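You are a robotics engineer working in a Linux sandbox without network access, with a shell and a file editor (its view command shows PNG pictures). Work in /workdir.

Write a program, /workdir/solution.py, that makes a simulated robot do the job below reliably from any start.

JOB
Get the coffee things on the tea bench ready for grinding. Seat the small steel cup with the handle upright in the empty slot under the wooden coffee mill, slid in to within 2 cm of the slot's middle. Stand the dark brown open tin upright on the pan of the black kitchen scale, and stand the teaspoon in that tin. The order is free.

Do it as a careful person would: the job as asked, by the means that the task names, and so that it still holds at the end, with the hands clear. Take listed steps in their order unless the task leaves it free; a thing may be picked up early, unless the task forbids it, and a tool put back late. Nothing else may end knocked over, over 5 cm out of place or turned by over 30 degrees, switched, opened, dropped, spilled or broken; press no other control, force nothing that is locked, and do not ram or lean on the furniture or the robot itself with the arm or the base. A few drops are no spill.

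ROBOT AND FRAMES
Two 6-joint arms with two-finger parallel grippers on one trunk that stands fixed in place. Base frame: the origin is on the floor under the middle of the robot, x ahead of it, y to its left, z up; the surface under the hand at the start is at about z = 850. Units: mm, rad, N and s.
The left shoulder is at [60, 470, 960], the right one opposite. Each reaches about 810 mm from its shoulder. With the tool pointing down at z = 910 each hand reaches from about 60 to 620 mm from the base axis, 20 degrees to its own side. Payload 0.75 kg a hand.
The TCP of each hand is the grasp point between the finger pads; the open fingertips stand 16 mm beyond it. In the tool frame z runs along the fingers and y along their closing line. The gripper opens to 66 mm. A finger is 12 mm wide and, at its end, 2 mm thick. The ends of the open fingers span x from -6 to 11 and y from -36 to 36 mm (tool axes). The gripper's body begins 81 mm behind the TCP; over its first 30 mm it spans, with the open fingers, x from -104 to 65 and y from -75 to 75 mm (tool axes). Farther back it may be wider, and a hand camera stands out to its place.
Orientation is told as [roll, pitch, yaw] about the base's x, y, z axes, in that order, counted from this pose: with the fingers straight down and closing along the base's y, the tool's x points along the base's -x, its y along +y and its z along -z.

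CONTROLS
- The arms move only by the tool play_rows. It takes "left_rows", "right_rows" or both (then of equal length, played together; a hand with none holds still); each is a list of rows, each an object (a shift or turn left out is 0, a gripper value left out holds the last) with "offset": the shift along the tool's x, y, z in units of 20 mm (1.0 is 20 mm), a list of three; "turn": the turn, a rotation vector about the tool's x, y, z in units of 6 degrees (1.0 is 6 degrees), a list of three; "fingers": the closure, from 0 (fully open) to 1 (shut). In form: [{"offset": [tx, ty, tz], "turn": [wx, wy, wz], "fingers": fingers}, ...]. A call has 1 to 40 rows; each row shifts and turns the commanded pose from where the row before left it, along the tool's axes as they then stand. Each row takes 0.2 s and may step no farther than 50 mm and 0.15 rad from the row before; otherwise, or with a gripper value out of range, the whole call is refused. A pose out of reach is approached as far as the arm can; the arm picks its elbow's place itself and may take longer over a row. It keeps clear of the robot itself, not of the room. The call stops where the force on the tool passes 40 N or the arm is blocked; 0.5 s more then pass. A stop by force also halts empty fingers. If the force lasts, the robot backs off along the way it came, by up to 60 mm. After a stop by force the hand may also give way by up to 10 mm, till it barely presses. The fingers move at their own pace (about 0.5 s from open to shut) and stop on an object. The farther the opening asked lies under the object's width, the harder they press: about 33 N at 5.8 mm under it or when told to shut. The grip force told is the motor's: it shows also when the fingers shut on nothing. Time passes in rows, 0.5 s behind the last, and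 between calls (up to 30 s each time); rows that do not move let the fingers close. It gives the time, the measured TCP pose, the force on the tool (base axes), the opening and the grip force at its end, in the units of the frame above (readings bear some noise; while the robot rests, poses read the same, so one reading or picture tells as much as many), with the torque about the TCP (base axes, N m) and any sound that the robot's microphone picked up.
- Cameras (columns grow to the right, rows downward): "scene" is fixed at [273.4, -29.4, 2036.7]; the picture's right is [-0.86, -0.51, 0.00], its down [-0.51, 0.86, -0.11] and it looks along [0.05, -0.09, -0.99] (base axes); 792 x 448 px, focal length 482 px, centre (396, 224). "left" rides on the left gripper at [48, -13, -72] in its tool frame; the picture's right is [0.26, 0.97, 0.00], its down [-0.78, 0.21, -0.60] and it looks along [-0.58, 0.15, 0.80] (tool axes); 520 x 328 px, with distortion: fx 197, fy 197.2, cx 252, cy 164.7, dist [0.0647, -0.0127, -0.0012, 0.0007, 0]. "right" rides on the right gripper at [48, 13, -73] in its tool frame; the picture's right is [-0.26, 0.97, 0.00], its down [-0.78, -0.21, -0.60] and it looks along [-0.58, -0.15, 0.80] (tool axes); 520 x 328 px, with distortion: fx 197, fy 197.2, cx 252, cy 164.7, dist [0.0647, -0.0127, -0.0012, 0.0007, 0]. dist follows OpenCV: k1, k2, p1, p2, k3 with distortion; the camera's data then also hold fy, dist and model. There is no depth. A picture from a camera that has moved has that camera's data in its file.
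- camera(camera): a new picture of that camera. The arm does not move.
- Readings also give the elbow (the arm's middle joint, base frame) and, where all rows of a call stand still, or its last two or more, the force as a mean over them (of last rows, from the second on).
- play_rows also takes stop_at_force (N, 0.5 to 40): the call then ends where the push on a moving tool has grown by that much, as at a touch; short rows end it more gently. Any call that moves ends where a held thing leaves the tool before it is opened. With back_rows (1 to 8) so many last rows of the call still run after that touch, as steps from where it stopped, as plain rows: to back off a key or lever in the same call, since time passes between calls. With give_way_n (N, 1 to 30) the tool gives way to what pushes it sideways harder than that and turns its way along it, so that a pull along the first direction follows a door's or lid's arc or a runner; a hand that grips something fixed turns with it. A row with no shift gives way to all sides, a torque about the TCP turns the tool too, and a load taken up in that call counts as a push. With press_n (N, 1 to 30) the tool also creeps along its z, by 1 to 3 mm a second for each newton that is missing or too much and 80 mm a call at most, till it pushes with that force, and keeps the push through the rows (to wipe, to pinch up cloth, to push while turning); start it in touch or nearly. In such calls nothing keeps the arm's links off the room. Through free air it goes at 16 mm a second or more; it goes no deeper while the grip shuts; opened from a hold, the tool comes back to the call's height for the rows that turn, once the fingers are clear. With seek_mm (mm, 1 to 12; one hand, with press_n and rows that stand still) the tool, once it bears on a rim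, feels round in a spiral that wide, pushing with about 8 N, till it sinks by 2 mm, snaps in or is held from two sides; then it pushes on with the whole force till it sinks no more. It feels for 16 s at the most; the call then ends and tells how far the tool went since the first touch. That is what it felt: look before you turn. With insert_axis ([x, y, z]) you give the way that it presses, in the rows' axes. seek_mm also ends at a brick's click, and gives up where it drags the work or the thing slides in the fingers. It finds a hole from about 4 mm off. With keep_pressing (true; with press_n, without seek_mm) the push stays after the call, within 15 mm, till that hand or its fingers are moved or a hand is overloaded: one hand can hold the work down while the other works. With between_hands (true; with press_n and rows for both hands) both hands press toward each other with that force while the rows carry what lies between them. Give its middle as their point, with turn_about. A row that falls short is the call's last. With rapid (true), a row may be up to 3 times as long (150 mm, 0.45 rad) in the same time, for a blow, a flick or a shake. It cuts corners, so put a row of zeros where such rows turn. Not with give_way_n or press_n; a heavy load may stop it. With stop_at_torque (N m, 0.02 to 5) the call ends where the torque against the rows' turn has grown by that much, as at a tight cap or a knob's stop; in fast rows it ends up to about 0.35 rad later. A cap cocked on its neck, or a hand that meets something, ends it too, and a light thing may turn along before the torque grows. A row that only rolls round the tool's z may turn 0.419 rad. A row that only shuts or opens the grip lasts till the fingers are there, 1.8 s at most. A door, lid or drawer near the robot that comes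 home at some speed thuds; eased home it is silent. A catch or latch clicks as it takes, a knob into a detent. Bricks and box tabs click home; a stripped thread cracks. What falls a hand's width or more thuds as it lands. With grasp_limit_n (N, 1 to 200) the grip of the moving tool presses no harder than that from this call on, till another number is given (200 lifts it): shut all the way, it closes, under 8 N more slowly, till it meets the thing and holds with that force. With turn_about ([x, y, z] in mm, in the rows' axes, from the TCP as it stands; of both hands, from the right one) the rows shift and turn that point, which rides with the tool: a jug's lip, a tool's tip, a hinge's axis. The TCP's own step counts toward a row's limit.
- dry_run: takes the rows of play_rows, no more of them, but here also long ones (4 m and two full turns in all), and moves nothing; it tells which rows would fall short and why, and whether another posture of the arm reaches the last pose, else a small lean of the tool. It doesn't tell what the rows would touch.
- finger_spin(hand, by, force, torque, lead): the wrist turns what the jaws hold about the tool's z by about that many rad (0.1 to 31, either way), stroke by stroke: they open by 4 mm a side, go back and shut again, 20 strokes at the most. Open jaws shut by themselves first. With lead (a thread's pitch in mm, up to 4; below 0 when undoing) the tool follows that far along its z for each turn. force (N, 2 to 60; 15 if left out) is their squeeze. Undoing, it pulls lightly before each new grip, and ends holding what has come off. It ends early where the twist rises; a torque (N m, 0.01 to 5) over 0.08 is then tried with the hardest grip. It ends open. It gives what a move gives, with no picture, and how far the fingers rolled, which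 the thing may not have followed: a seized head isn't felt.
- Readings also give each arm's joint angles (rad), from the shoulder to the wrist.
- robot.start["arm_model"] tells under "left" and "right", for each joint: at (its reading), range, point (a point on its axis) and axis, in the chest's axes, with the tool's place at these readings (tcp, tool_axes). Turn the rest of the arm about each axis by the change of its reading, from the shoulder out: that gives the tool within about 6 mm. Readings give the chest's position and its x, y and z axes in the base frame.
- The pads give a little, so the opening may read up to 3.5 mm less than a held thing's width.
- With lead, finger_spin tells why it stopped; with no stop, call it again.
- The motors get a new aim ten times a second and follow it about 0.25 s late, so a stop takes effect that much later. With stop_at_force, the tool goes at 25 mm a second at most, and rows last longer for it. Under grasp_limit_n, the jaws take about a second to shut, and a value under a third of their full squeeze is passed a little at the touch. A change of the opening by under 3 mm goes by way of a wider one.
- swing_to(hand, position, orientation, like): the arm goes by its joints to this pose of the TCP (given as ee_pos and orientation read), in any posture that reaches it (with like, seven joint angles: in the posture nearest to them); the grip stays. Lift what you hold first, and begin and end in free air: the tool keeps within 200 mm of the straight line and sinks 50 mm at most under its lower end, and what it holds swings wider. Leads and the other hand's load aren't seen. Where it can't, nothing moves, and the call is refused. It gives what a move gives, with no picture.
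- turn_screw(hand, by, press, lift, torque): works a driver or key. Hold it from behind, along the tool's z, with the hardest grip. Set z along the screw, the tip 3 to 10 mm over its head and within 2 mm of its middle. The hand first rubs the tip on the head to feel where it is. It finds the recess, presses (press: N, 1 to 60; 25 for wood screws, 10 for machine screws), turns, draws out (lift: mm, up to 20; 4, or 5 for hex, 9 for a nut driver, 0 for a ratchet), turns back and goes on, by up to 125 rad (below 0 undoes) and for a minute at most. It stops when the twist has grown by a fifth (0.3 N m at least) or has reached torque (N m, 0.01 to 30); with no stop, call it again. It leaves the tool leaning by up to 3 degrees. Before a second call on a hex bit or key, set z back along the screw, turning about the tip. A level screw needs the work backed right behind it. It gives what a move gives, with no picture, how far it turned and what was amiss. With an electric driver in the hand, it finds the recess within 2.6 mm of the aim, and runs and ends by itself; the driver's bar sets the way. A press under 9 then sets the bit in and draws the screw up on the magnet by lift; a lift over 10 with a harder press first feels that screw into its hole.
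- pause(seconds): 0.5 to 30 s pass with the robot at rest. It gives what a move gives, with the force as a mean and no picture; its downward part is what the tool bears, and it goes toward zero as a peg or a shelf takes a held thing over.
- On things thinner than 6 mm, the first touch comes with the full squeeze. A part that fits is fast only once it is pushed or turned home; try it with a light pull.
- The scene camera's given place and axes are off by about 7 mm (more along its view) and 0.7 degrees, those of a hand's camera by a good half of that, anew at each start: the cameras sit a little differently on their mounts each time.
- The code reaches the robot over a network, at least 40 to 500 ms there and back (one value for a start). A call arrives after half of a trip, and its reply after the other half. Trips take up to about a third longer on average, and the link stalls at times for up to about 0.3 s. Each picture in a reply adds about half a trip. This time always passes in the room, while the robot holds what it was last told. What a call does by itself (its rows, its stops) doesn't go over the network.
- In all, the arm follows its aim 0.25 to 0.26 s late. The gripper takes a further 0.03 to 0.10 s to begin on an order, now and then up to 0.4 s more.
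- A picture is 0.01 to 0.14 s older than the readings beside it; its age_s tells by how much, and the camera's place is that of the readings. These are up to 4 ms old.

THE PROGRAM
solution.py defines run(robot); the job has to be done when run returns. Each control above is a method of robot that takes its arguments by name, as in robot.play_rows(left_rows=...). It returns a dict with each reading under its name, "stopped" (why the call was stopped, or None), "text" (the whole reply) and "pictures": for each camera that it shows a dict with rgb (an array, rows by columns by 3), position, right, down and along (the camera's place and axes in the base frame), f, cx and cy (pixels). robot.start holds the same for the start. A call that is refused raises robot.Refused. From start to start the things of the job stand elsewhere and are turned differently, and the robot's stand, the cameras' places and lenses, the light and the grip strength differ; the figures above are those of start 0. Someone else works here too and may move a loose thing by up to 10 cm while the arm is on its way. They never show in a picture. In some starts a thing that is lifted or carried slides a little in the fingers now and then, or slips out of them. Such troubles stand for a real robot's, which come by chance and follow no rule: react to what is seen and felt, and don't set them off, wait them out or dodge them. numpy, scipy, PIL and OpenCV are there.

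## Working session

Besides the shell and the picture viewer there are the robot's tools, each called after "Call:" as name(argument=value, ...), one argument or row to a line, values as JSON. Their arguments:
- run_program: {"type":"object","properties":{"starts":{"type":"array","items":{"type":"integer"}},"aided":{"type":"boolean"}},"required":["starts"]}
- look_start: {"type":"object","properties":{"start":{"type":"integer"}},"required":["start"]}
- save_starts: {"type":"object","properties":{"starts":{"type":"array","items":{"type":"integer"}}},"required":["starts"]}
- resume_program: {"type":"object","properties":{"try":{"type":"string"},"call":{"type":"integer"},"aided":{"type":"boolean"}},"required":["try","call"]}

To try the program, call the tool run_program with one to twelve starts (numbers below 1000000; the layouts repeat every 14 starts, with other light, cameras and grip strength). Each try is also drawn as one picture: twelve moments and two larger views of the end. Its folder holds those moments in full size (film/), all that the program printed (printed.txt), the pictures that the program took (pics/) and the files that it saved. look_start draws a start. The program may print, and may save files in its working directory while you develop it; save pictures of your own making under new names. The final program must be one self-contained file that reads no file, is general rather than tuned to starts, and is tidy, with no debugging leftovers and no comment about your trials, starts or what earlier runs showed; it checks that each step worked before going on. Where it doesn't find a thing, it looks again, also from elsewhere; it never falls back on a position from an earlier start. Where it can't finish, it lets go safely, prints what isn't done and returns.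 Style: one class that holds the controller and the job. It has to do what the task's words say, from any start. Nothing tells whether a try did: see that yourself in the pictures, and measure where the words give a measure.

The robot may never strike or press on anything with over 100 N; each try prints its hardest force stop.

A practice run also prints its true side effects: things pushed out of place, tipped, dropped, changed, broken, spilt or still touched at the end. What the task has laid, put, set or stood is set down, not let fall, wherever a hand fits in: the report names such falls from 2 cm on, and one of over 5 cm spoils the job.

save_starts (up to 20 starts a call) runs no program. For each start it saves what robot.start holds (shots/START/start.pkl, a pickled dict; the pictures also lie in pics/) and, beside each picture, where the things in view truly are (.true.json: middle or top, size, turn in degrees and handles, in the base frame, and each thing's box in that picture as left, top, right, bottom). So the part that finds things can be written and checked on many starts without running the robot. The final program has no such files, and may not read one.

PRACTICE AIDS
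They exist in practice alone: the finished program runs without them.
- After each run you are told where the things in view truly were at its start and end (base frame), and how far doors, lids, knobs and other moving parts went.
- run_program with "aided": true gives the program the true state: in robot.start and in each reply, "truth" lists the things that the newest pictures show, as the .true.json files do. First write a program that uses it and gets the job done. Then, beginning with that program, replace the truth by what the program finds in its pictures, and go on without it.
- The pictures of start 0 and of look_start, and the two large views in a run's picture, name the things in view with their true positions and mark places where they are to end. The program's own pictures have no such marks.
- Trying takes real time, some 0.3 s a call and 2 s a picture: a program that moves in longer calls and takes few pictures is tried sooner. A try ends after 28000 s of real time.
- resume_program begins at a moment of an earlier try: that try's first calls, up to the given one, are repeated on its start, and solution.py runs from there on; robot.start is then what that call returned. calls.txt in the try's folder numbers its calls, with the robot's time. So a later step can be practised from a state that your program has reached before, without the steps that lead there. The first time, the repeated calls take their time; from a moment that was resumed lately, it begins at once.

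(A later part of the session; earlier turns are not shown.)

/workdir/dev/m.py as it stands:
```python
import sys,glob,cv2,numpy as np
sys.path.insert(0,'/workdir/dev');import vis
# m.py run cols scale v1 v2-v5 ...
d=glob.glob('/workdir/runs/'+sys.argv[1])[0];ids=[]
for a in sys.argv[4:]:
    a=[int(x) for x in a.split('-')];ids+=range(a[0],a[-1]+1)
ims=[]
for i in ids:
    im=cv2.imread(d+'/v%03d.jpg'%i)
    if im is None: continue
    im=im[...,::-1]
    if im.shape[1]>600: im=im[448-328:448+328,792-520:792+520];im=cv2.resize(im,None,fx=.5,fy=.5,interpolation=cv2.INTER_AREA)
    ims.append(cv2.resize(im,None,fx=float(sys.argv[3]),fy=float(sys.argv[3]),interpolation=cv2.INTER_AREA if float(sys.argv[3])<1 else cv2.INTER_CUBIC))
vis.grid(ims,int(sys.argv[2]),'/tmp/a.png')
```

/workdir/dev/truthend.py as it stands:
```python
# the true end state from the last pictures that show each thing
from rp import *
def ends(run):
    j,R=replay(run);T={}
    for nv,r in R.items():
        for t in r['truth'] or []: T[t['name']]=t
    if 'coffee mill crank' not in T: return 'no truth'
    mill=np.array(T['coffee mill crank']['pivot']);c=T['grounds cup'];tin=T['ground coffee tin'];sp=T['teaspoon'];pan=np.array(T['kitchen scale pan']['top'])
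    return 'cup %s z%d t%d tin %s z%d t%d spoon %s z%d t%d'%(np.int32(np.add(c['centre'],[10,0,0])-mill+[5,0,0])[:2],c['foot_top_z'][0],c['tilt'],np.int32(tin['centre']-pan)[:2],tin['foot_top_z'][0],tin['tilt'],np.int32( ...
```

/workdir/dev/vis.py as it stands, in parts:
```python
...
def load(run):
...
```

Call:
run_program(
  starts=[212,213,214,215,216,217,218,219,220,221,222,223],
  aided=true,
)

```text
start 212: the program ran to its end; ended at 363 s after 212 calls; force stops 0; side effects: none; picture: runs/029_start212/film.png
truly, at the start (base frame, mm): grounds cup middle [440.0, -207.0, 878.0], turned -90.0 degrees; ground coffee tin middle [435.0, -358.0, 892.0], turned 15.0 degrees; kitchen scale pan top [633.0, -320.0, 868.0], turned -90.0 degrees; teaspoon middle [336.0, -384.0, 852.0], turned 81.0 degrees; kitchen scale tare button middle [529.0, -375.0, 869.0], slid to -0.0 (shut 0.0, open 2.0); guest cup middle [575.0, 470.0, 882.0], turned -90.0 degrees; tea cup middle [560.0, 310.0, 889.0], turned -90.0 degrees; kitchen scale middle [615.0, -320.0, 859.0], turned -90.0 degrees; guest cup middle [575.0, 610.0, 882.0], turned -90.0 degrees; coffee mill crank middle [410.0, 8.0, 1036.0], turned to -0.0 degrees (shut 0.0, open 360.0)
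truly, at the end (base frame, mm): grounds cup middle [398.0, 71.0, 890.0], turned -90.0 degrees; coffee mill cup bay top [405.0, 70.0, 862.0], turned -90.0 degrees; ground coffee tin middle [630.0, -321.0, 910.0], turned 12.0 degrees; teaspoon middle [646.0, -319.0, 926.0], turned -164.0 degrees; coffee mill crank middle [410.0, 8.0, 1036.0], turned to 0.0 degrees (shut 0.0, open 360.0); coffee mill middle [410.0, 70.0, 927.0], turned -90.0 degrees; guest cup middle [575.0, 470.0, 882.0], turned -90.0 degrees; tea cup middle [560.0, 310.0, 889.0], turned -90.0 degrees; bamboo whisk middle [560.0, 55.0, 903.0], turned -90.0 degrees; guest cup middle [575.0, 610.0, 882.0], turned -90.0 degrees
truly, parts that move: kitchen scale tare button slides from 0 (shut) to 2 (open) mm: -0 at the start, -0 to -0 on the way, -0 at the end; coffee mill crank turns from 0 (shut) to 360 (open) degrees: -0 at the start, -0 to -0 on the way, 0 at the end; green tea button slides from 0 (shut) to 3 (open) mm: -0 at the start, -0 to -0 on the way, -0 at the end; kettle switch turns from 0 (shut) to 14 (open) degrees: 0 at the start, 0 to 0 on the way, 0 at the end; tea chest top drawer slides from 0 (shut) to 416 (open) mm: 0 at the start, 0 to 0 on the way, 0 at the end; kettle lid turns from 0 (shut) to 82 (open) degrees: -0 at the start, -0 to -0 on the way, -0 at the end; tea chest second drawer slides from 0 (shut) to 416 (open) mm: 0 at the start, 0 to 0 on the way, 0 at the end
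With the cup, the way to the cup is no longer free.
The coffee things are ready.

start 213: the program ran to its end; ended at 322 s after 212 calls; force stops 0; side effects: none; picture: runs/029_start213/film.png
truly, at the start (base frame, mm): grounds cup middle [342.0, -59.0, 878.0], turned -90.0 degrees; ground coffee tin middle [374.0, -281.0, 892.0], turned -177.0 degrees; kitchen scale pan top [633.0, -320.0, 868.0], turned -90.0 degrees; teaspoon middle [368.0, -399.0, 852.0], turned -16.0 degrees; guest cup middle [575.0, 470.0, 882.0], turned -90.0 degrees; kitchen scale tare button middle [529.0, -375.0, 869.0], slid to -0.0 (shut 0.0, open 2.0); tea cup middle [560.0, 310.0, 889.0], turned -90.0 degrees; guest cup middle [575.0, 610.0, 882.0], turned -90.0 degrees; serving tray middle [635.0, 540.0, 859.0], turned -90.0 degrees; kitchen scale middle [615.0, -320.0, 859.0], turned -90.0 degrees; wooden saucer middle [685.0, 470.0, 863.0], turned -90.0 degrees; tea cup middle [660.0, 310.0, 889.0], turned -90.0 degrees; wooden saucer middle [685.0, 610.0, 863.0], turned -90.0 degrees; coffee mill crank middle [410.0, 8.0, 1036.0], turned to -0.0 degrees (shut 0.0, open 360.0); matcha bowl middle [580.0, 170.0, 885.0], turned -90.0 degrees
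truly, at the end (base frame, mm): grounds cup middle [398.0, 70.0, 890.0], turned -91.0 degrees; coffee mill cup bay top [405.0, 70.0, 862.0], turned -90.0 degrees; ground coffee tin middle [622.0, -319.0, 910.0], turned 172.0 degrees; teaspoon middle [630.0, -315.0, 924.0], turned -162.0 degrees; coffee mill crank middle [410.0, 8.0, 1036.0], turned to 0.0 degrees (shut 0.0, open 360.0); guest cup middle [575.0, 470.0, 882.0], turned -90.0 degrees; coffee mill middle [410.0, 70.0, 927.0], turned -90.0 degrees; tea cup middle [560.0, 310.0, 889.0], turned -90.0 degrees; guest cup middle [575.0, 610.0, 882.0], turned -90.0 degrees; serving tray middle [635.0, 540.0, 859.0], turned -90.0 degrees; wooden saucer middle [685.0, 470.0, 863.0], turned -90.0 degrees; tea cup middle [660.0, 310.0, 889.0], turned -90.0 degrees; bamboo whisk middle [560.0, 55.0, 903.0], turned -90.0 degrees; wooden saucer middle [685.0, 610.0, 863.0], turned -90.0 degrees; matcha bowl middle [580.0, 170.0, 885.0], turned -90.0 degrees
truly, parts that move: kitchen scale tare button slides from 0 (shut) to 2 (open) mm: -0 at the start, -0 to -0 on the way, -0 at the end; coffee mill crank turns from 0 (shut) to 360 (open) degrees: -0 at the start, -0 to -0 on the way, 0 at the end; kettle switch turns from 0 (shut) to 14 (open) degrees: 0 at the start, 0 to 0 on the way, 0 at the end; tea chest top drawer slides from 0 (shut) to 416 (open) mm: 0 at the start, 0 to 0 on the way, 0 at the end; kettle lid turns from 0 (shut) to 82 (open) degrees: -0 at the start, -0 to -0 on the way, -0 at the end
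With the cup, the cup is not where it was.
The coffee things are ready.

start 214: the program ran to its end; ended at 242 s after 176 calls; force stops 0; side effects: none; picture: runs/029_start214/film.png
truly, at the start (base frame, mm): grounds cup middle [312.0, -192.0, 878.0], turned -90.0 degrees; ground coffee tin middle [436.0, -221.0, 892.0], turned 63.0 degrees; kitchen scale pan top [633.0, -320.0, 868.0], turned -90.0 degrees; teaspoon middle [384.0, -366.0, 852.0], turned -93.0 degrees; guest cup middle [575.0, 470.0, 882.0], turned -90.0 degrees; coffee mill crank middle [410.0, 8.0, 1036.0], turned to -0.0 degrees (shut 0.0, open 360.0); tea cup middle [560.0, 310.0, 889.0], turned -90.0 degrees; guest cup middle [575.0, 610.0, 882.0], turned -90.0 degrees; kitchen scale tare button middle [529.0, -375.0, 869.0], slid to -0.0 (shut 0.0, open 2.0)
truly, at the end (base frame, mm): grounds cup middle [399.0, 73.0, 890.0], turned -89.0 degrees; coffee mill cup bay top [405.0, 70.0, 862.0], turned -90.0 degrees; ground coffee tin middle [633.0, -318.0, 910.0], turned 43.0 degrees; teaspoon middle [652.0, -315.0, 928.0], turned -169.0 degrees; coffee mill crank middle [410.0, 8.0, 1036.0], turned to 0.0 degrees (shut 0.0, open 360.0); coffee mill middle [410.0, 70.0, 927.0], turned -90.0 degrees; guest cup middle [575.0, 470.0, 882.0], turned -90.0 degrees; bamboo whisk middle [560.0, 55.0, 903.0], turned -90.0 degrees; tea cup middle [560.0, 310.0, 889.0], turned -90.0 degrees; guest cup middle [575.0, 610.0, 882.0], turned -90.0 degrees
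truly, parts that move: coffee mill crank turns from 0 (shut) to 360 (open) degrees: -0 at the start, -0 to -0 on the way, 0 at the end; kitchen scale tare button slides from 0 (shut) to 2 (open) mm: -0 at the start, -0 to -0 on the way, -0 at the end; green tea button slides from 0 (shut) to 3 (open) mm: -0 at the start, -0 to -0 on the way, -0 at the end; kettle switch turns from 0 (shut) to 14 (open) degrees: 0 at the start, 0 to 0 on the way, 0 at the end; tea chest top drawer slides from 0 (shut) to 416 (open) mm: 0 at the start, 0 to 0 on the way, 0 at the end; kettle lid turns from 0 (shut) to 82 (open) degrees: -0 at the start, -0 to -0 on the way, -0 at the end; tea chest second drawer slides from 0 (shut) to 416 (open) mm: 0 at the start, 0 to 0 on the way, 0 at the end
The coffee things are ready.

start 215: the program ran to its end; ended at 276 s after 191 calls; force stops 0; side effects: none; picture: runs/029_start215/film.png
truly, at the start (base frame, mm): grounds cup middle [357.0, -87.0, 878.0], turned -90.0 degrees; ground coffee tin middle [469.0, -382.0, 892.0], turned 85.0 degrees; kitchen scale pan top [683.0, -320.0, 868.0], turned -90.0 degrees; teaspoon middle [354.0, -211.0, 852.0], turned 5.0 degrees; kitchen scale tare button middle [579.0, -375.0, 869.0], slid to -0.0 (shut 0.0, open 2.0); guest cup middle [625.0, 470.0, 882.0], turned -90.0 degrees; green tea button middle [-50.0, -638.0, 1075.0], slid to -0.0 (shut 0.0, open 3.0); tea cup middle [610.0, 310.0, 889.0], turned -90.0 degrees
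truly, at the end (base frame, mm): grounds cup middle [448.0, 73.0, 890.0], turned -91.0 degrees; coffee mill cup bay top [455.0, 70.0, 862.0], turned -90.0 degrees; ground coffee tin middle [689.0, -323.0, 910.0], turned 87.0 degrees; teaspoon middle [702.0, -323.0, 925.0], turned -166.0 degrees; coffee mill crank middle [460.0, 8.0, 1036.0], turned to 0.0 degrees (shut 0.0, open 360.0); coffee mill middle [460.0, 70.0, 927.0], turned -90.0 degrees; guest cup middle [625.0, 470.0, 882.0], turned -90.0 degrees; tea cup middle [610.0, 310.0, 889.0], turned -90.0 degrees; bamboo whisk middle [610.0, 55.0, 903.0], turned -90.0 degrees
truly, parts that move: kitchen scale tare button slides from 0 (shut) to 2 (open) mm: -0 at the start, -0 to -0 on the way, -0 at the end; green tea button slides from 0 (shut) to 3 (open) mm: -0 at the start, -0 to -0 on the way, -0 at the end; coffee mill crank turns from 0 (shut) to 360 (open) degrees: -0 at the start, -0 to -0 on the way, 0 at the end; kettle switch turns from 0 (shut) to 14 (open) degrees: 0 at the start, 0 to 0 on the way, 0 at the end; kettle lid turns from 0 (shut) to 82 (open) degrees: -0 at the start, -0 to -0 on the way, -0 at the end; tea chest top drawer slides from 0 (shut) to 416 (open) mm: 0 at the start, 0 to 0 on the way, 0 at the end; tea chest second drawer slides from 0 (shut) to 416 (open) mm: 0 at the start, 0 to 0 on the way, 0 at the end
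The coffee things are ready.

start 216: the program ran to its end; ended at 258 s after 180 calls; force stops 0; side effects: none; picture: runs/029_start216/film.png
truly, at the start (base frame, mm): grounds cup middle [496.0, -142.0, 878.0], turned -90.0 degrees; ground coffee tin middle [486.0, -281.0, 892.0], turned 126.0 degrees; kitchen scale pan top [683.0, -320.0, 868.0], turned -90.0 degrees; teaspoon middle [349.0, -298.0, 852.0], turned 132.0 degrees; guest cup middle [625.0, 470.0, 882.0], turned -90.0 degrees; tea cup middle [610.0, 310.0, 889.0], turned -90.0 degrees; guest cup middle [625.0, 610.0, 882.0], turned -90.0 degrees; kitchen scale tare button middle [579.0, -375.0, 869.0], slid to -0.0 (shut 0.0, open 2.0); coffee mill crank middle [460.0, 8.0, 1036.0], turned to -0.0 degrees (shut 0.0, open 360.0); serving tray middle [685.0, 540.0, 859.0], turned -90.0 degrees; tea cup middle [710.0, 310.0, 889.0], turned -90.0 degrees; wooden saucer middle [735.0, 470.0, 863.0], turned -90.0 degrees; kitchen scale middle [665.0, -320.0, 859.0], turned -90.0 degrees; wooden saucer middle [735.0, 610.0, 863.0], turned -90.0 degrees; matcha bowl middle [630.0, 170.0, 885.0], turned -90.0 degrees
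truly, at the end (base frame, mm): grounds cup middle [450.0, 70.0, 890.0], turned -90.0 degrees; coffee mill cup bay top [456.0, 70.0, 862.0], turned -90.0 degrees; ground coffee tin middle [677.0, -324.0, 910.0], turned 112.0 degrees; teaspoon middle [693.0, -321.0, 927.0], turned -168.0 degrees; coffee mill crank middle [461.0, 7.0, 1036.0], turned to 0.1 degrees (shut 0.0, open 360.0); guest cup middle [625.0, 470.0, 882.0], turned -90.0 degrees; coffee mill middle [461.0, 70.0, 927.0], turned -90.0 degrees; tea cup middle [610.0, 310.0, 889.0], turned -90.0 degrees; guest cup middle [625.0, 610.0, 882.0], turned -90.0 degrees; serving tray middle [685.0, 540.0, 859.0], turned -90.0 degrees; tea cup middle [710.0, 310.0, 889.0], turned -90.0 degrees; wooden saucer middle [735.0, 470.0, 863.0], turned -90.0 degrees; bamboo whisk middle [610.0, 55.0, 903.0], turned -90.0 degrees; wooden saucer middle [735.0, 610.0, 863.0], turned -90.0 degrees; matcha bowl middle [630.0, 170.0, 885.0], turned -90.0 degrees
truly, parts that move: kitchen scale tare button slides from 0 (shut) to 2 (open) mm: -0 at the start, -0 to -0 on the way, -0 at the end; coffee mill crank turns from 0 (shut) to 360 (open) degrees: -0 at the start, -0 to 0.1 on the way, 0.1 at the end; green tea button slides from 0 (shut) to 3 (open) mm: -0 at the start, -0 to -0 on the way, -0 at the end; kettle switch turns from 0 (shut) to 14 (open) degrees: 0 at the start, 0 to 0 on the way, 0 at the end; tea chest top drawer slides from 0 (shut) to 416 (open) mm: 0 at the start, 0 to 0 on the way, 0 at the end; kettle lid turns from 0 (shut) to 82 (open) degrees: -0 at the start, -0 to -0 on the way, -0 at the end
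The coffee things are ready.

start 217: the program ran to its end; ended at 239 s after 185 calls; force stops 0; side effects: none; picture: runs/029_start217/film.png
truly, at the start (base frame, mm): grounds cup middle [418.0, -63.0, 878.0], turned -90.0 degrees; ground coffee tin middle [477.0, -268.0, 892.0], turned -103.0 degrees; kitchen scale pan top [683.0, -320.0, 868.0], turned -90.0 degrees; teaspoon middle [376.0, -236.0, 852.0], turned 81.0 degrees; guest cup middle [625.0, 470.0, 882.0], turned -90.0 degrees; coffee mill crank middle [460.0, 8.0, 1036.0], turned to -0.0 degrees (shut 0.0, open 360.0); kitchen scale tare button middle [579.0, -375.0, 869.0], slid to -0.0 (shut 0.0, open 2.0); guest cup middle [625.0, 610.0, 882.0], turned -90.0 degrees; serving tray middle [685.0, 540.0, 859.0], turned -90.0 degrees; kitchen scale middle [665.0, -320.0, 859.0], turned -90.0 degrees; tea cup middle [710.0, 310.0, 889.0], turned -90.0 degrees; wooden saucer middle [735.0, 470.0, 863.0], turned -90.0 degrees; wooden saucer middle [735.0, 610.0, 863.0], turned -90.0 degrees; coffee mill middle [460.0, 70.0, 927.0], turned -90.0 degrees; matcha bowl middle [630.0, 170.0, 885.0], turned -90.0 degrees; table cloth middle [645.0, -104.0, 851.0], its own corners [[561.0, -19.0, 851.0], [565.0, -184.0, 852.0], [721.0, -185.0, 851.0], [717.0, -19.0, 853.0]], 100% lying open
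truly, at the end (base frame, mm): grounds cup middle [449.0, 72.0, 890.0], turned -90.0 degrees; coffee mill cup bay top [455.0, 70.0, 862.0], turned -90.0 degrees; ground coffee tin middle [681.0, -318.0, 910.0], turned -121.0 degrees; teaspoon middle [701.0, -313.0, 930.0], turned -161.0 degrees; coffee mill crank middle [460.0, 8.0, 1036.0], turned to 0.0 degrees (shut 0.0, open 360.0); guest cup middle [625.0, 470.0, 882.0], turned -90.0 degrees; coffee mill middle [460.0, 70.0, 927.0], turned -90.0 degrees; guest cup middle [625.0, 610.0, 882.0], turned -90.0 degrees; serving tray middle [685.0, 540.0, 859.0], turned -90.0 degrees; tea cup middle [710.0, 310.0, 889.0], turned -90.0 degrees; wooden saucer middle [735.0, 470.0, 863.0], turned -90.0 degrees; bamboo whisk middle [610.0, 55.0, 903.0], turned -90.0 degrees; wooden saucer middle [735.0, 610.0, 863.0], turned -90.0 degrees; matcha bowl middle [630.0, 170.0, 885.0], turned -90.0 degrees
truly, parts that move: coffee mill crank turns from 0 (shut) to 360 (open) degrees: -0 at the start, -0 to -0 on the way, 0 at the end; kitchen scale tare button slides from 0 (shut) to 2 (open) mm: -0 at the start, -0 to -0 on the way, -0 at the end; green tea button slides from 0 (shut) to 3 (open) mm: -0 at the start, -0 to -0 on the way, -0 at the end; kettle switch turns from 0 (shut) to 14 (open) degrees: 0 at the start, 0 to 0 on the way, 0 at the end; kettle lid turns from 0 (shut) to 82 (open) degrees: -0 at the start, -0 to -0 on the way, -0 at the end; tea chest top drawer slides from 0 (shut) to 416 (open) mm: 0 at the start, 0 to 0 on the way, 0 at the end
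The coffee things are ready.

start 218: the program ran to its end; ended at 242 s after 183 calls; force stops 0; side effects: none; picture: runs/029_start218/film.png
truly, at the start (base frame, mm): grounds cup middle [506.0, -81.0, 878.0], turned -90.0 degrees; ground coffee tin middle [450.0, -232.0, 892.0], turned 105.0 degrees; kitchen scale pan top [683.0, -320.0, 868.0], turned -90.0 degrees; teaspoon middle [417.0, -354.0, 852.0], turned 72.0 degrees; coffee mill crank middle [460.0, 8.0, 1036.0], turned to -0.0 degrees (shut 0.0, open 360.0); guest cup middle [625.0, 470.0, 882.0], turned -90.0 degrees; tea cup middle [610.0, 310.0, 889.0], turned -90.0 degrees; guest cup middle [625.0, 610.0, 882.0], turned -90.0 degrees; kitchen scale tare button middle [579.0, -375.0, 869.0], slid to -0.0 (shut 0.0, open 2.0); serving tray middle [685.0, 540.0, 859.0], turned -90.0 degrees; coffee mill middle [460.0, 70.0, 927.0], turned -90.0 degrees; tea cup middle [710.0, 310.0, 889.0], turned -90.0 degrees; wooden saucer middle [735.0, 470.0, 863.0], turned -90.0 degrees; kitchen scale middle [665.0, -320.0, 859.0], turned -90.0 degrees; table cloth middle [645.0, -103.0, 851.0], its own corners [[561.0, -19.0, 851.0], [565.0, -184.0, 852.0], [721.0, -185.0, 851.0], [717.0, -19.0, 853.0]], 100% lying open; wooden saucer middle [735.0, 610.0, 863.0], turned -90.0 degrees
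truly, at the end (base frame, mm): grounds cup middle [446.0, 73.0, 890.0], turned -90.0 degrees; coffee mill cup bay top [455.0, 70.0, 862.0], turned -90.0 degrees; ground coffee tin middle [683.0, -325.0, 910.0], turned 84.0 degrees; teaspoon middle [697.0, -323.0, 925.0], turned -169.0 degrees; coffee mill crank middle [460.0, 8.0, 1036.0], turned to 0.0 degrees (shut 0.0, open 360.0); guest cup middle [625.0, 470.0, 882.0], turned -90.0 degrees; coffee mill middle [460.0, 70.0, 927.0], turned -90.0 degrees; tea cup middle [610.0, 310.0, 889.0], turned -90.0 degrees; guest cup middle [625.0, 610.0, 882.0], turned -90.0 degrees; serving tray middle [685.0, 540.0, 859.0], turned -90.0 degrees; tea cup middle [710.0, 310.0, 889.0], turned -90.0 degrees; wooden saucer middle [735.0, 470.0, 863.0], turned -90.0 degrees; wooden saucer middle [735.0, 610.0, 863.0], turned -90.0 degrees; matcha bowl middle [630.0, 170.0, 885.0], turned -90.0 degrees
truly, parts that move: coffee mill crank turns from 0 (shut) to 360 (open) degrees: -0 at the start, -0 to -0 on the way, 0 at the end; kitchen scale tare button slides from 0 (shut) to 2 (open) mm: -0 at the start, -0 to -0 on the way, -0 at the end; green tea button slides from 0 (shut) to 3 (open) mm: -0 at the start, -0 to -0 on the way, -0 at the end; kettle switch turns from 0 (shut) to 14 (open) degrees: 0 at the start, 0 to 0 on the way, 0 at the end; kettle lid turns from 0 (shut) to 82 (open) degrees: -0 at the start, -0 to -0 on the way, -0 at the end
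The coffee things are ready.

start 219: the program ran to its end; ended at 311 s after 219 calls; force stops 0; side effects: none; picture: runs/029_start219/film.png
truly, at the start (base frame, mm): grounds cup middle [321.0, -44.0, 878.0], turned -90.0 degrees; ground coffee tin middle [493.0, -300.0, 892.0], turned 75.0 degrees; kitchen scale pan top [683.0, -320.0, 868.0], turned -90.0 degrees; teaspoon middle [335.0, -369.0, 852.0], turned -9.0 degrees; guest cup middle [625.0, 470.0, 882.0], turned -90.0 degrees; coffee mill crank middle [460.0, 8.0, 1036.0], turned to -0.0 degrees (shut 0.0, open 360.0); tea cup middle [610.0, 310.0, 889.0], turned -90.0 degrees; guest cup middle [625.0, 610.0, 882.0], turned -90.0 degrees; kitchen scale tare button middle [579.0, -375.0, 869.0], slid to -0.0 (shut 0.0, open 2.0); serving tray middle [685.0, 540.0, 859.0], turned -90.0 degrees; tea cup middle [710.0, 310.0, 889.0], turned -90.0 degrees; wooden saucer middle [735.0, 470.0, 863.0], turned -90.0 degrees; kitchen scale middle [665.0, -320.0, 859.0], turned -90.0 degrees; wooden saucer middle [735.0, 610.0, 863.0], turned -90.0 degrees; matcha bowl middle [630.0, 170.0, 885.0], turned -90.0 degrees; coffee mill middle [460.0, 70.0, 927.0], turned -90.0 degrees
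truly, at the end (base frame, mm): grounds cup middle [448.0, 74.0, 890.0], turned -89.0 degrees; coffee mill cup bay top [455.0, 70.0, 862.0], turned -90.0 degrees; ground coffee tin middle [669.0, -318.0, 910.0], turned 62.0 degrees; kitchen scale pan top [683.0, -320.0, 868.0], turned -90.0 degrees; teaspoon middle [685.0, -315.0, 927.0], turned -166.0 degrees; coffee mill crank middle [460.0, 8.0, 1036.0], turned to 0.0 degrees (shut 0.0, open 360.0); guest cup middle [625.0, 470.0, 882.0], turned -90.0 degrees; coffee mill middle [460.0, 70.0, 927.0], turned -90.0 degrees; tea cup middle [610.0, 310.0, 889.0], turned -90.0 degrees; guest cup middle [625.0, 610.0, 882.0], turned -90.0 degrees; serving tray middle [685.0, 540.0, 859.0], turned -90.0 degrees; tea cup middle [710.0, 310.0, 889.0], turned -90.0 degrees; wooden saucer middle [735.0, 470.0, 863.0], turned -90.0 degrees; bamboo whisk middle [610.0, 55.0, 903.0], turned -90.0 degrees; wooden saucer middle [735.0, 610.0, 863.0], turned -90.0 degrees; matcha bowl middle [630.0, 170.0, 885.0], turned -90.0 degrees
truly, parts that move: coffee mill crank turns from 0 (shut) to 360 (open) degrees: -0 at the start, -0 to -0 on the way, 0 at the end; kitchen scale tare button slides from 0 (shut) to 2 (open) mm: -0 at the start, -0 to -0 on the way, -0 at the end; kettle switch turns from 0 (shut) to 14 (open) degrees: 0 at the start, 0 to 0 on the way, 0 at the end; kettle lid turns from 0 (shut) to 82 (open) degrees: -0 at the start, -0 to -0 on the way, -0 at the end; tea chest top drawer slides from 0 (shut) to 416 (open) mm: 0 at the start, 0 to 0 on the way, 0 at the end
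With the cup, it slipped out of the fingers.
The coffee things are ready.

start 220: the program ran to its end; ended at 386 s after 244 calls; force stops 0; side effects: none; picture: runs/029_start220/film.png
truly, at the start (base frame, mm): grounds cup middle [319.0, -65.0, 878.0], turned -90.0 degrees; ground coffee tin middle [431.0, -283.0, 892.0], turned 75.0 degrees; kitchen scale pan top [633.0, -320.0, 868.0], turned -90.0 degrees; teaspoon middle [397.0, -197.0, 852.0], turned -172.0 degrees; coffee mill crank middle [410.0, 8.0, 1036.0], turned to -0.0 degrees (shut 0.0, open 360.0); guest cup middle [575.0, 470.0, 882.0], turned -90.0 degrees; kitchen scale tare button middle [529.0, -375.0, 869.0], slid to -0.0 (shut 0.0, open 2.0); tea cup middle [560.0, 310.0, 889.0], turned -90.0 degrees; guest cup middle [575.0, 610.0, 882.0], turned -90.0 degrees
truly, at the end (base frame, mm): grounds cup middle [400.0, 71.0, 890.0], turned -89.0 degrees; coffee mill cup bay top [405.0, 70.0, 862.0], turned -90.0 degrees; ground coffee tin middle [638.0, -320.0, 910.0], turned 60.0 degrees; teaspoon middle [655.0, -318.0, 927.0], turned -164.0 degrees; coffee mill crank middle [410.0, 8.0, 1036.0], turned to -0.0 degrees (shut 0.0, open 360.0); coffee mill middle [410.0, 70.0, 927.0], turned -90.0 degrees; guest cup middle [575.0, 470.0, 882.0], turned -90.0 degrees; bamboo whisk middle [560.0, 55.0, 903.0], turned -90.0 degrees; tea cup middle [560.0, 310.0, 889.0], turned -90.0 degrees; guest cup middle [575.0, 610.0, 882.0], turned -90.0 degrees
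truly, parts that move: coffee mill crank turns from 0 (shut) to 360 (open) degrees: -0 at the start, -0 to -0 on the way, -0 at the end; kitchen scale tare button slides from 0 (shut) to 2 (open) mm: -0 at the start, -0 to -0 on the way, -0 at the end; green tea button slides from 0 (shut) to 3 (open) mm: -0 at the start, -0 to -0 on the way, -0 at the end; kettle switch turns from 0 (shut) to 14 (open) degrees: 0 at the start, 0 to 0 on the way, 0 at the end; kettle lid turns from 0 (shut) to 82 (open) degrees: -0 at the start, -0 to -0 on the way, -0 at the end; tea chest top drawer slides from 0 (shut) to 416 (open) mm: 0 at the start, 0 to 0 on the way, 0 at the end; tea chest second drawer slides from 0 (shut) to 416 (open) mm: 0 at the start, 0 to 0 on the way, 0 at the end
With the cup, it slipped out of the fingers.
With the cup, the cup is not where it was.
The coffee things are ready.

start 221: the program ran to its end; ended at 304 s after 198 calls; force stops 0; side effects: none; picture: runs/029_start221/film.png
truly, at the start (base frame, mm): grounds cup middle [508.0, -86.0, 878.0], turned -90.0 degrees; ground coffee tin middle [520.0, -185.0, 892.0], turned 5.0 degrees; kitchen scale pan top [683.0, -320.0, 868.0], turned -90.0 degrees; teaspoon middle [330.0, -251.0, 852.0], turned -168.0 degrees; coffee mill crank middle [460.0, 8.0, 1036.0], turned to -0.0 degrees (shut 0.0, open 360.0); coffee mill middle [460.0, 70.0, 927.0], turned -90.0 degrees; bamboo whisk middle [610.0, 55.0, 903.0], turned -90.0 degrees; kitchen scale tare button middle [579.0, -375.0, 869.0], slid to -0.0 (shut 0.0, open 2.0); matcha bowl middle [630.0, 170.0, 885.0], turned -90.0 degrees; kitchen scale middle [665.0, -320.0, 859.0], turned -90.0 degrees
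truly, at the end (base frame, mm): grounds cup middle [450.0, 73.0, 890.0], turned -90.0 degrees; coffee mill cup bay top [455.0, 70.0, 862.0], turned -90.0 degrees; ground coffee tin middle [679.0, -316.0, 910.0], turned -9.0 degrees; teaspoon middle [688.0, -314.0, 923.0], turned -165.0 degrees; coffee mill crank middle [460.0, 8.0, 1036.0], turned to 0.0 degrees (shut 0.0, open 360.0); coffee mill middle [460.0, 70.0, 927.0], turned -90.0 degrees; guest cup middle [625.0, 470.0, 882.0], turned -90.0 degrees; tea cup middle [610.0, 310.0, 889.0], turned -90.0 degrees; guest cup middle [625.0, 610.0, 882.0], turned -90.0 degrees
truly, parts that move: coffee mill crank turns from 0 (shut) to 360 (open) degrees: -0 at the start, -0 to -0 on the way, 0 at the end; kitchen scale tare button slides from 0 (shut) to 2 (open) mm: -0 at the start, -0 to -0 on the way, -0 at the end; kettle switch turns from 0 (shut) to 14 (open) degrees: 0 at the start, 0 to 0 on the way, 0 at the end; tea chest top drawer slides from 0 (shut) to 416 (open) mm: 0 at the start, 0 to 0 on the way, 0 at the end; kettle lid turns from 0 (shut) to 82 (open) degrees: -0 at the start, -0 to -0 on the way, -0 at the end; tea chest second drawer slides from 0 (shut) to 416 (open) mm: 0 at the start, 0 to 0 on the way, 0 at the end
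The coffee things are ready.

start 222: the program ran to its end; ended at 321 s after 205 calls; force stops 0; side effects: none; picture: runs/029_start222/film.png
truly, at the start (base frame, mm): grounds cup middle [448.0, -125.0, 878.0], turned -90.0 degrees; ground coffee tin middle [467.0, -269.0, 892.0], turned 177.0 degrees; kitchen scale pan top [683.0, -370.0, 868.0], turned -90.0 degrees; teaspoon middle [355.0, -284.0, 852.0], turned 130.0 degrees; coffee mill crank middle [460.0, -42.0, 1036.0], turned to -0.0 degrees (shut 0.0, open 360.0); guest cup middle [625.0, 420.0, 882.0], turned -90.0 degrees; guest cup middle [625.0, 560.0, 882.0], turned -90.0 degrees; kitchen scale tare button middle [579.0, -425.0, 869.0], slid to -0.0 (shut 0.0, open 2.0); tea cup middle [610.0, 260.0, 889.0], turned -90.0 degrees; serving tray middle [685.0, 490.0, 859.0], turned -90.0 degrees; kitchen scale middle [665.0, -370.0, 859.0], turned -90.0 degrees; wooden saucer middle [735.0, 420.0, 863.0], turned -90.0 degrees; wooden saucer middle [735.0, 560.0, 863.0], turned -90.0 degrees; coffee mill middle [460.0, 20.0, 927.0], turned -90.0 degrees; table cloth middle [645.0, -154.0, 851.0], its own corners [[561.0, -69.0, 851.0], [565.0, -234.0, 852.0], [721.0, -235.0, 851.0], [717.0, -69.0, 853.0]], 100% lying open; tea cup middle [710.0, 260.0, 889.0], turned -90.0 degrees
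truly, at the end (base frame, mm): grounds cup middle [448.0, 22.0, 890.0], turned -90.0 degrees; ground coffee tin middle [679.0, -373.0, 910.0], turned 154.0 degrees; teaspoon middle [694.0, -371.0, 926.0], turned -166.0 degrees; coffee mill crank middle [460.0, -42.0, 1036.0], turned to -0.0 degrees (shut 0.0, open 360.0); coffee mill middle [460.0, 20.0, 927.0], turned -90.0 degrees; guest cup middle [625.0, 420.0, 882.0], turned -90.0 degrees; guest cup middle [625.0, 560.0, 882.0], turned -90.0 degrees; tea cup middle [610.0, 260.0, 889.0], turned -90.0 degrees; serving tray middle [685.0, 490.0, 859.0], turned -90.0 degrees; wooden saucer middle [735.0, 420.0, 863.0], turned -90.0 degrees; bamboo whisk middle [610.0, 5.0, 903.0], turned -90.0 degrees; wooden saucer middle [735.0, 560.0, 863.0], turned -90.0 degrees; tea cup middle [710.0, 260.0, 889.0], turned -90.0 degrees
truly, parts that move: coffee mill crank turns from 0 (shut) to 360 (open) degrees: -0 at the start, -0 to -0 on the way, -0 at the end; kitchen scale tare button slides from 0 (shut) to 2 (open) mm: -0 at the start, -0 to -0 on the way, -0 at the end; green tea button slides from 0 (shut) to 3 (open) mm: -0 at the start, -0 to -0 on the way, -0 at the end; tea chest top drawer slides from 0 (shut) to 416 (open) mm: 0 at the start, 0 to 0 on the way, 0 at the end; kettle switch turns from 0 (shut) to 14 (open) degrees: 0 at the start, 0 to 0 on the way, 0 at the end; kettle lid turns from 0 (shut) to 82 (open) degrees: -0 at the start, -0 to -0 on the way, -0 at the end
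With the spoon, it slipped out of the fingers.
The coffee things are ready.

start 223: the program ran to its end; ended at 380 s after 262 calls; force stops 1, the hardest at 40 N; side effects: none; picture: runs/029_start223/film.png
truly, at the start (base frame, mm): grounds cup middle [378.0, -89.0, 878.0], turned -90.0 degrees; ground coffee tin middle [491.0, -242.0, 892.0], turned -160.0 degrees; kitchen scale pan top [683.0, -320.0, 868.0], turned -90.0 degrees; teaspoon middle [475.0, -414.0, 852.0], turned -17.0 degrees; guest cup middle [625.0, 470.0, 882.0], turned -90.0 degrees; tea cup middle [610.0, 310.0, 889.0], turned -90.0 degrees; guest cup middle [625.0, 610.0, 882.0], turned -90.0 degrees; kitchen scale tare button middle [579.0, -375.0, 869.0], slid to -0.0 (shut 0.0, open 2.0); coffee mill crank middle [460.0, 8.0, 1036.0], turned to -0.0 degrees (shut 0.0, open 360.0); serving tray middle [685.0, 540.0, 859.0], turned -90.0 degrees; tea cup middle [710.0, 310.0, 889.0], turned -90.0 degrees; wooden saucer middle [735.0, 470.0, 863.0], turned -90.0 degrees; wooden saucer middle [735.0, 610.0, 863.0], turned -90.0 degrees; matcha bowl middle [630.0, 170.0, 885.0], turned -90.0 degrees
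truly, at the end (base frame, mm): grounds cup middle [453.0, 71.0, 890.0], turned -91.0 degrees; coffee mill cup bay top [461.0, 71.0, 862.0], turned -90.0 degrees; ground coffee tin middle [692.0, -325.0, 910.0], turned -176.0 degrees; teaspoon middle [708.0, -321.0, 927.0], turned -169.0 degrees; coffee mill crank middle [466.0, 8.0, 1036.0], turned to -0.2 degrees (shut 0.0, open 360.0); guest cup middle [625.0, 470.0, 882.0], turned -90.0 degrees; coffee mill middle [466.0, 70.0, 927.0], turned -90.0 degrees; tea cup middle [610.0, 310.0, 889.0], turned -90.0 degrees; guest cup middle [625.0, 610.0, 882.0], turned -90.0 degrees; serving tray middle [685.0, 540.0, 859.0], turned -90.0 degrees; tea cup middle [710.0, 310.0, 889.0], turned -90.0 degrees; wooden saucer middle [735.0, 470.0, 863.0], turned -90.0 degrees; bamboo whisk middle [610.0, 55.0, 903.0], turned -90.0 degrees; wooden saucer middle [735.0, 610.0, 863.0], turned -90.0 degrees; matcha bowl middle [630.0, 170.0, 885.0], turned -90.0 degrees
truly, parts that move: kitchen scale tare button slides from 0 (shut) to 2 (open) mm: -0 at the start, -0 to -0 on the way, -0 at the end; coffee mill crank turns from 0 (shut) to 360 (open) degrees: -0 at the start, -0.2 to -0 on the way, -0.2 at the end; green tea button slides from 0 (shut) to 3 (open) mm: -0 at the start, -0 to -0 on the way, -0 at the end; kettle switch turns from 0 (shut) to 14 (open) degrees: 0 at the start, 0 to 0 on the way, 0 at the end; kettle lid turns from 0 (shut) to 82 (open) degrees: -0 at the start, -0 to -0 on the way, -0 at the end; tea chest top drawer slides from 0 (shut) to 416 (open) mm: 0 at the start, 0 to 0 on the way, 0 at the end
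With the cup, a move was stopped (stopped in row 4 (right hand): the force on the tool passed its limit at 40 N (the readings are from after the stop); the commanded pose is now the measured one).
The coffee things are ready.
```

```bash
cd /workdir/dev; OMP_NUM_THREADS=1 python3 rep.py '029*' | grep -v '^    low' | cut -c1-330; grep -n -B24 -A16 'STOP' /workdir/runs/029_start223/dev.txt | cut -c1-150 | head -60
```

```text
029_start212 w4.8 | v7:tinH q0.60 OK d14.8 | td-1.9/13>-1.7/4 | RECOVER | w19.2 | td-0.7/8>-0.3/5 | td1.7/10>1.3/4 | w8.4 | td-4.5/6>-4.5/2 | Fmax 27@125 | q4 0.0
    end cup [3 1] z862 t0 tin [-3 -1] z868 t0 spoon [16  2] z926 t60
029_start213 w3.8 | td-3.1/14>-3.1/3 | v14:cup q0.53 no d19.0 | RECOVER | w19.2 | td0.5/4>1.2/2 | td1.4/19>0.8/12 | w8.3 | v34:spoonH q0.72 OK d13.3 | td8.9/4>8.5/0 | Fmax 27@113 | q4 0.0
    end cup [3 0] z862 t0 tin [-11   1] z868 t0 spoon [8 4] z924 t64
029_start214 w5.1 | td-0.4/10>-0.4/1 | w19.2 | v18:cupH q0.71 OK d8.2 | td-0.4/7>-1.3/6 | td1.8/16>1.9/10 | w8.4 | td-4.1/7>-4.7/4 | Fmax 27@28 | q4 0.1
    end cup [4 3] z862 t0 tin [0 2] z868 t0 spoon [19  3] z928 t64
029_start215 w3.5 | td-1.7/11>-1.9/-1 | w19.4 | td-1.2/8>-1.2/6 | td-6.5/13>-6.5/6 | w8.4 | td2.8/5>1.3/-2 | Fmax 31@147 | q4 0.0
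    end cup [3 3] z862 t0 tin [ 6 -3] z868 t0 spoon [13  0] z925 t58
029_start216 w5.0 | v7:tinH q0.69 OK d15.3 | td-3.1/11>-0.5/-8 | w19.2 | td1.9/5>2.2/2 | td0.6/9>0.6/3 | w8.4 | td9.6/4>9.6/-2 | Fmax 38@37 | q4 0.1
    end cup [4 0] z862 t0 tin [-6 -4] z868 t0 spoon [16  3] z927 t61
029_start217 w4.8 | td0.5/4>-0.2/-4 | w19.0 | td3.4/5>3.4/2 | td-2.1/13>-2.6/8 | w8.0 | td11.3/3>10.4/-2 | Fmax 33@32 | q4 0.0
    end cup [4 2] z862 t0 tin [-2  2] z868 t0 spoon [20  5] z930 t67
029_start218 w3.1 | v8:tinH q0.69 OK d17.6 | td-7.8/13>-7.8/5 | w19.0 | td2.9/5>2.9/2 | td1.6/17>1.6/10 | w8.1 | td3.0/3>2.4/-0 | Fmax 33@59 | q4 0.0
    end cup [1 3] z862 t0 tin [ 0 -5] z868 t0 spoon [14  2] z925 t59
029_start219 w4.6 | v7:tinH q0.74 OK d12.3 | td1.7/15>2.2/2 | w19.0 | v17:: the held thing left the tool; the commanded pose is now the mea | RECOVER | w19.0 | td2.1/6>2.1/3 | td2.2/18>2.2/8 | w8.3 | td11.9/4>11.5/-3 | Fmax 31@29 | q4 0.0
    end cup [3 4] z862 t0 tin [-14   2] z868 t0 spoon [16  3] z927 t63
029_start220 w4.6 | v7:tinH q0.60 OK d9.0 | td4.3/5>4.3/-1 | w19.2 | v17:cupH q0.67 OK d22.3 | v17:: the held thing left the tool; the commanded pose is now the mea | RECOVER | v23:cup q0.49 no d31.3 | RECOVER | w19.0 | td-0.3/8>-0.9/6 | td-9.5/11>-9.5/6 | w8.4 | td1.4/8>0.0/3 | Fmax 22@142 | q4 0.1
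    end cup [5 1] z862 t0 tin [5 0] z868 t0 spoon [17  2] z927 t62
029_start221 w3.7 | td-2.3/15>-1.8/4 | w18.9 | td0.4/8>0.3/7 | td-1.4/11>-1.4/5 | w8.4 | v28:spoonH q0.73 OK d10.3 | td-4.2/3>-4.8/-4 | Fmax 31@96 | q4 0.0
    end cup [5 3] z862 t0 tin [-4  4] z868 t0 spoon [9 2] z923 t55
029_start222 w3.6 | v8:tinH q0.73 OK d16.9 | td0.4/11>0.7/-7 | w19.0 | td2.9/4>2.9/3 | td1.3/12>1.3/9 | w8.3 | v28:spoonH q0.68 OK d14.1 | v28:): the held thing left the tool; the commanded pose is now the me | RECOVER | td1.3/13>1.3/12 | w8.1 | td10.2/4>10.2/-1 | Fmax 32@27 | q4 0.0
    end cup [3 2] z862 t0 tin [-4 -3] z868 t0 spoon [15  2] z926 t61
029_start223 w5.1 | td0.2/14>0.9/4 | w19.1 | v19:cupH q0.79 OK d18.2 | v19:: the force on the tool passed its limit at 40 N (the readings ar | RECOVER | td-5.1/11>-4.8/6 | w19.1 | td-1.2/8>0.1/5 | td2.6/16>3.1/10 | w8.2 | td3.2/-1>7.8/-3 | Fmax 31@217 | q4 0.0
    end cup [2 1] z862 t0 tin [ 9 -5] z868 t0 spoon [16  4] z927 t62
71-65 go [290 -81 932] calls 2 err [0.7 0.1 -0.0] [-0.1 -0.2 0.0] F [1 2 5] w 46.0 t 100 q45 [-1.18 1.17]
72-66 PIC v14 right
73-66   see cup  q 0.78 OK slack 2.5 moved 3.5 at [383 -85 850] hd 1 tilt 0.0 dq [-0.2 -0.5 0.8 0.2 -0.2 1.6] [0.78]
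74-67 go [314 -86 909] calls 1 err [-2.0 0.5 1.5] [-0.3 -0.2 -0.2] F [-1 4 5] w 46.0 t 102 q45 [-1.25 1.07]
75-68 PIC v15 right
76-68   see cup  q 0.77 OK slack 2.5 moved 1.5 at [382 -85 850] hd -0 tilt 0.0 dq [-0.3 -0.4 0.7 0.3 -0.2 1.9] [0.77]
77-70 go [328 -85 897] calls 2 err [0.4 0.7 -1.2] [0.0 0.1 0.4] F [-5 -12 5] w 46.0 t 104 q45 [-1.29 1.03]
78-71 PIC v16 right
79-71   see cup  q 0.83 OK slack 2.5 moved 2.1 at [383 -85 850] hd 1 tilt 0.0 dq [-0.2 -0.6 0.7 0.3 -0.2 1.8] [0.83]
80-72 fingers 0 -> 19.1 grip 23.9
81-73 == deliver_cup
82-75 go [329 -83 919] calls 2 err [-0.5 1.2 0.9] [-0.2 0.2 0.1] F [-1 -2 -9] w 19.1 t 110 q45 [-1.25 1.05]
83-76 PIC v17 right
84-76   see cup held q 0.88 OK slack 2.5 moved 0.9 at [384 -83 873] hd -1 tilt 1.1 dq [-0.2 -0.6 0.7 0.3 -0.2 1.8] [0.88]
85-76 == carry
86-78 go [276 -43 919] calls 2 err [0.8 0.4 2.4] [0.3 -0.2 -0.2] F [-1 -4 3] w 19.1 t 113 q45 [-1.15 1.17]
87-79 go [276 75 919] calls 1 err [-1.0 0.5 -4.7] [-0.4 0.2 0.5] F [-1 -23 -0] w 19.1 t 116 q45 [-1.03 1.31]
88-80 PIC v18 right
89-80   see cup held q 0.86 OK slack 2.5 moved 0.5 at [329 76 867] hd 1 tilt 0.4 dq [-0.2 -0.6 0.7 0.3 -0.2 1.8] [0.86]
90-80   see mill  q 0.75 OK slack 2 moved 3.3 at [455 77 850] hd 2 tilt 0.1 dq [-0.1 -0.4 0.8 0.4 -0.2 1.7] [0.75]
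91-84 go [307 73 919] calls 4 err [0.4 1.2 3.3] [0.5 -0.3 0.6] F [-9 22 3] w 19.1 t 122 q45 [-1.05 1.25]
92-85 PIC v19 right
93-85   see cup held q 0.79 OK slack 10 moved 18.2 at [347 77 864] hd 3 tilt 16.7 dq [-0.1 -0.4 0.8 0.4 -0.2 1.7] [0.65 0.79]
94-85   see mill  q 0.75 OK slack 2 moved 6.2 at [460 77 850] hd 1 tilt 0.1 dq [0.0 -0.6 1.0 0.4 -0.3 1.7] [0.75]
95:89 STOP stopped in row 4 (right hand): the force on the tool passed its limit at 40 N (the readings are from after the stop); the commanded pose is
96-89 go [339 73 917] calls 4 err [-6.4 5.3 21.8] [0.8 -1.7 1.0] F [-2 2 -1] w 19.1 t 129 q45 [-1.40 1.31]
97-89 == recover cup
98-89 == put_back
99-91 go [307 73 919] calls 1 err [-1.7 0.5 -2.1] [-0.3 -0.8 0.3] F [-3 -4 -3] w 19.1 t 132 q45 [-1.06 1.26]
100-93 go [276 75 919] calls 2 err [-1.4 0.1 -3.5] [-0.3 0.5 0.1] F [1 -3 -6] w 19.1 t 134 q45 [-1.03 1.32]
101-95 go [276 -43 919] calls 2 err [0.3 -0.4 0.7] [0.4 -0.1 -0.4] F [0 17 -5] w 19.1 t 138 q45 [-1.15 1.17]
102-96 go [329 -83 919] calls 1 err [0.7 -0.3 -1.7] [0.3 0.5 0.2] F [3 16 -6] w 19.1 t 140 q45 [-1.25 1.03]
103-99 go [329 -84 909] calls 3 err [0.2 -0.1 1.3] [-0.0 -0.3 0.2] F [-0 -0 6] w 19.1 t 143 q45 [-1.28 1.04]
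104-112 touch_down 9.6/6 7.2/7 5.7/8 2.5/8 0.3/8 -0.4/7 -2.7/6 -3.8/7 -4.6/7 -5.0/8 -4.7/10 -5.1/11 -4.8/6
105-112 == let_go
106-113 fingers 36 -> 36.3 grip 0.1
107-115 go [329 -82 962] calls 2 err [-0.1 -0.1 -1.2] [-0.3 0.1 -0.0] F [0 -1 -9] w 36.3 t 160 q45 [-1.22 1.09]
108-115 == fetch_cup
109-116 go [329 -82 1125] calls 1 err [-0.1 -1.6 1.8] [0.3 -0.3 0.2] F [2 -0 -8] w 36.3 t 163 q45 [-1.04 1.31]
110-118 PIC v20 scene
111-118   find cup True [386 -81 850] hd 1 like [0.84 0.34 0.33 0.29 0.28 0.21] q [0.70 0.44 0.41 0.37 0.52 0.49 0.42 0.44 0.46 0.42 0.43]
```

```bash
cd /workdir/dev; python3 m.py '029_start223' 3 1 17-19; python3 - <<'P'
import pickle,numpy as np
for run,a,b in (('029_start223',15,20),('029_start216',15,24)):
  d=pickle.load(open('/workdir/runs/%s/recs.pkl'%run,'rb'));print(run)
  for r in d['recs'][a:b]:
    T={t['name']:t for t in r['truth'] or []}
    c=T.get('grounds cup');m=T.get('coffee mill crank') 
    print(r['nv'],c and (c['centre'],c['tilt'],c['foot_top_z']),m and m['pivot'])
P
sed -n '/deliver_cup/,/let_go/p' /workdir/runs/029_start216/dev.txt | cut -c1-135; sed -n '82,92p' /workdir/runs/029_start223/calls.txt | cut -c1-200
```

```text
029_start223
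16 ([378.0, -89.0, 878.0], 0, [850.0, 905.0]) [460.0, 70.0, 1015.0]
17 ([378.0, -86.0, 900.0], 0, [872.0, 927.0]) [460.0, 70.0, 1015.0]
18 ([324.0, 72.0, 892.0], 2, [862.0, 922.0]) [460.0, 70.0, 1015.0]
19 ([351.0, 73.0, 893.0], 18, [851.0, 935.0]) [466.0, 70.0, 1015.0]
20 ([380.0, -86.0, 878.0], 0, [850.0, 905.0]) None
029_start216
16 ([496.0, -142.0, 878.0], 0, [850.0, 905.0]) [460.0, 70.0, 1015.0]
17 ([497.0, -141.0, 900.0], 1, [871.0, 929.0]) [460.0, 70.0, 1015.0]
18 ([323.0, 73.0, 898.0], 0, [870.0, 926.0]) [460.0, 70.0, 1015.0]
19 ([359.0, 72.0, 898.0], 2, [868.0, 927.0]) [460.0, 70.0, 1015.0]
20 ([385.0, 68.0, 900.0], 2, [871.0, 930.0]) [460.0, 70.0, 1015.0]
21 ([416.0, 71.0, 898.0], 2, [868.0, 928.0]) [460.0, 70.0, 1015.0]
22 ([447.0, 70.0, 892.0], 2, [863.0, 922.0]) [460.0, 70.0, 1015.0]
23 ([450.0, 70.0, 890.0], 0, [862.0, 917.0]) [461.0, 70.0, 1015.0]
24 ([450.0, 70.0, 890.0], 0, [862.0, 917.0]) [461.0, 70.0, 1015.0]
68 == deliver_cup
70 go [463 -150 920] calls 2 err [0.3 -0.6 -0.6] [-0.2 0.2 0.0] F [4 4 -10] w 19.2 t 103 q45 [-1.36 0.78]
71 PIC v17 right
71   see cup held q 0.88 OK slack 2.5 moved 1.5 at [517 -151 873] hd -1 tilt 1.3 dq [-0.4 0.7 -0.6 -4.1 0.1 1.6] [0.88]
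71 == carry
74 go [296 -89 920] calls 3 err [-1.8 2.9 1.5] [0.6 0.5 0.2] F [-3 -5 4] w 19.2 t 109 q45 [-1.11 1.10]
76 go [296 67 920] calls 2 err [-0.4 1.3 0.7] [-0.2 -0.2 0.2] F [-2 -24 1] w 19.2 t 114 q45 [-0.96 1.31]
77 PIC v18 right
77   see cup held q 0.82 OK slack 2.5 moved 1.3 at [348 67 874] hd -1 tilt 1.6 dq [-0.4 0.7 -0.6 -4.1 0.1 1.6] [0.82]
77   see mill  q 0.80 OK slack 2 moved 3.5 at [474 63 850] hd -0 tilt 0.1 dq [-0.2 0.8 -0.6 -4.1 0.1 1.6] [0.80]
79 go [328 65 920] calls 2 err [0.3 1.8 -1.3] [0.4 0.1 -0.1] F [0 5 3] w 19.2 t 118 q45 [-0.94 1.26]
80 PIC v19 right
80   see cup held q 0.91 OK slack 2.5 moved 0.1 at [380 66 871] hd -0 tilt 0.3 dq [-0.2 0.8 -0.6 -4.1 0.1 1.6] [0.91]
80   see mill  q 0.77 OK slack 2 moved 1.1 at [474 63 850] hd -1 tilt 0.1 dq [-0.1 0.9 -0.6 -4.3 0.1 1.7] [0.77]
81 go [357 64 920] calls 1 err [-1.3 -2.0 1.1] [-0.3 -0.1 0.0] F [-7 -24 1] w 19.2 t 120 q45 [-0.94 1.24]
82 PIC v20 right
82   see cup held q 0.90 OK slack 2.5 moved 0.1 at [407 62 874] hd -1 tilt 0.3 dq [-0.1 0.9 -0.6 -4.3 0.1 1.7] [0.90]
82   see mill  q 0.88 OK slack 2 moved 0.2 at [474 63 850] hd -1 tilt 0.1 dq [-0.1 0.9 -0.6 -4.3 0.1 1.7] [0.88]
84 go [387 64 919] calls 2 err [-0.5 1.2 1.3] [0.3 -0.0 -0.1] F [-9 -24 1] w 19.2 t 123 q45 [-0.93 1.21]
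85 PIC v21 right
85   see cup held q 0.85 OK slack 2.5 moved 0.5 at [438 64 871] hd -1 tilt 0.5 dq [-0.1 0.9 -0.6 -4.3 0.1 1.7] [0.85]
85   see mill  q 0.90 OK slack 2 moved 1.1 at [474 62 850] hd -1 tilt 0.1 dq [-0.1 0.8 -0.6 -4.2 0.1 1.7] [0.90]
89 go [418 63 917] calls 4 err [-0.7 -0.1 -3.2] [-0.4 0.1 0.2] F [-11 -17 -2] w 19.2 t 128 q45 [-0.93 1.18]
90 PIC v22 right
90   see cup held q 0.79 OK slack 2.5 moved 0.5 at [469 62 865] hd -1 tilt 1.0 dq [-0.1 0.8 -0.6 -4.2 0.1 1.7] [0.79]
90   see mill  q 0.82 OK slack 2 moved 1.1 at [474 61 850] hd -1 tilt 0.1 dq [-0.1 0.8 -0.6 -4.2 0.1 1.8] [0.82]
99 touch_down 4.4/1 4.7/1 4.9/3 2.7/2 1.9/2 1.9/4 2.0/5 1.9/5 2.2/2
99 == let_go
82 119.7 s play_rows
83 120.7 s play_rows
84 121.7 s play_rows
85 121.9 s camera
86 124.5 s play_rows
87 126.2 s play_rows
88 127.8 s play_rows
89 129.1 s play_rows
90 130.2 s play_rows
91 131.8 s play_rows
92 133.1 s play_rows
```

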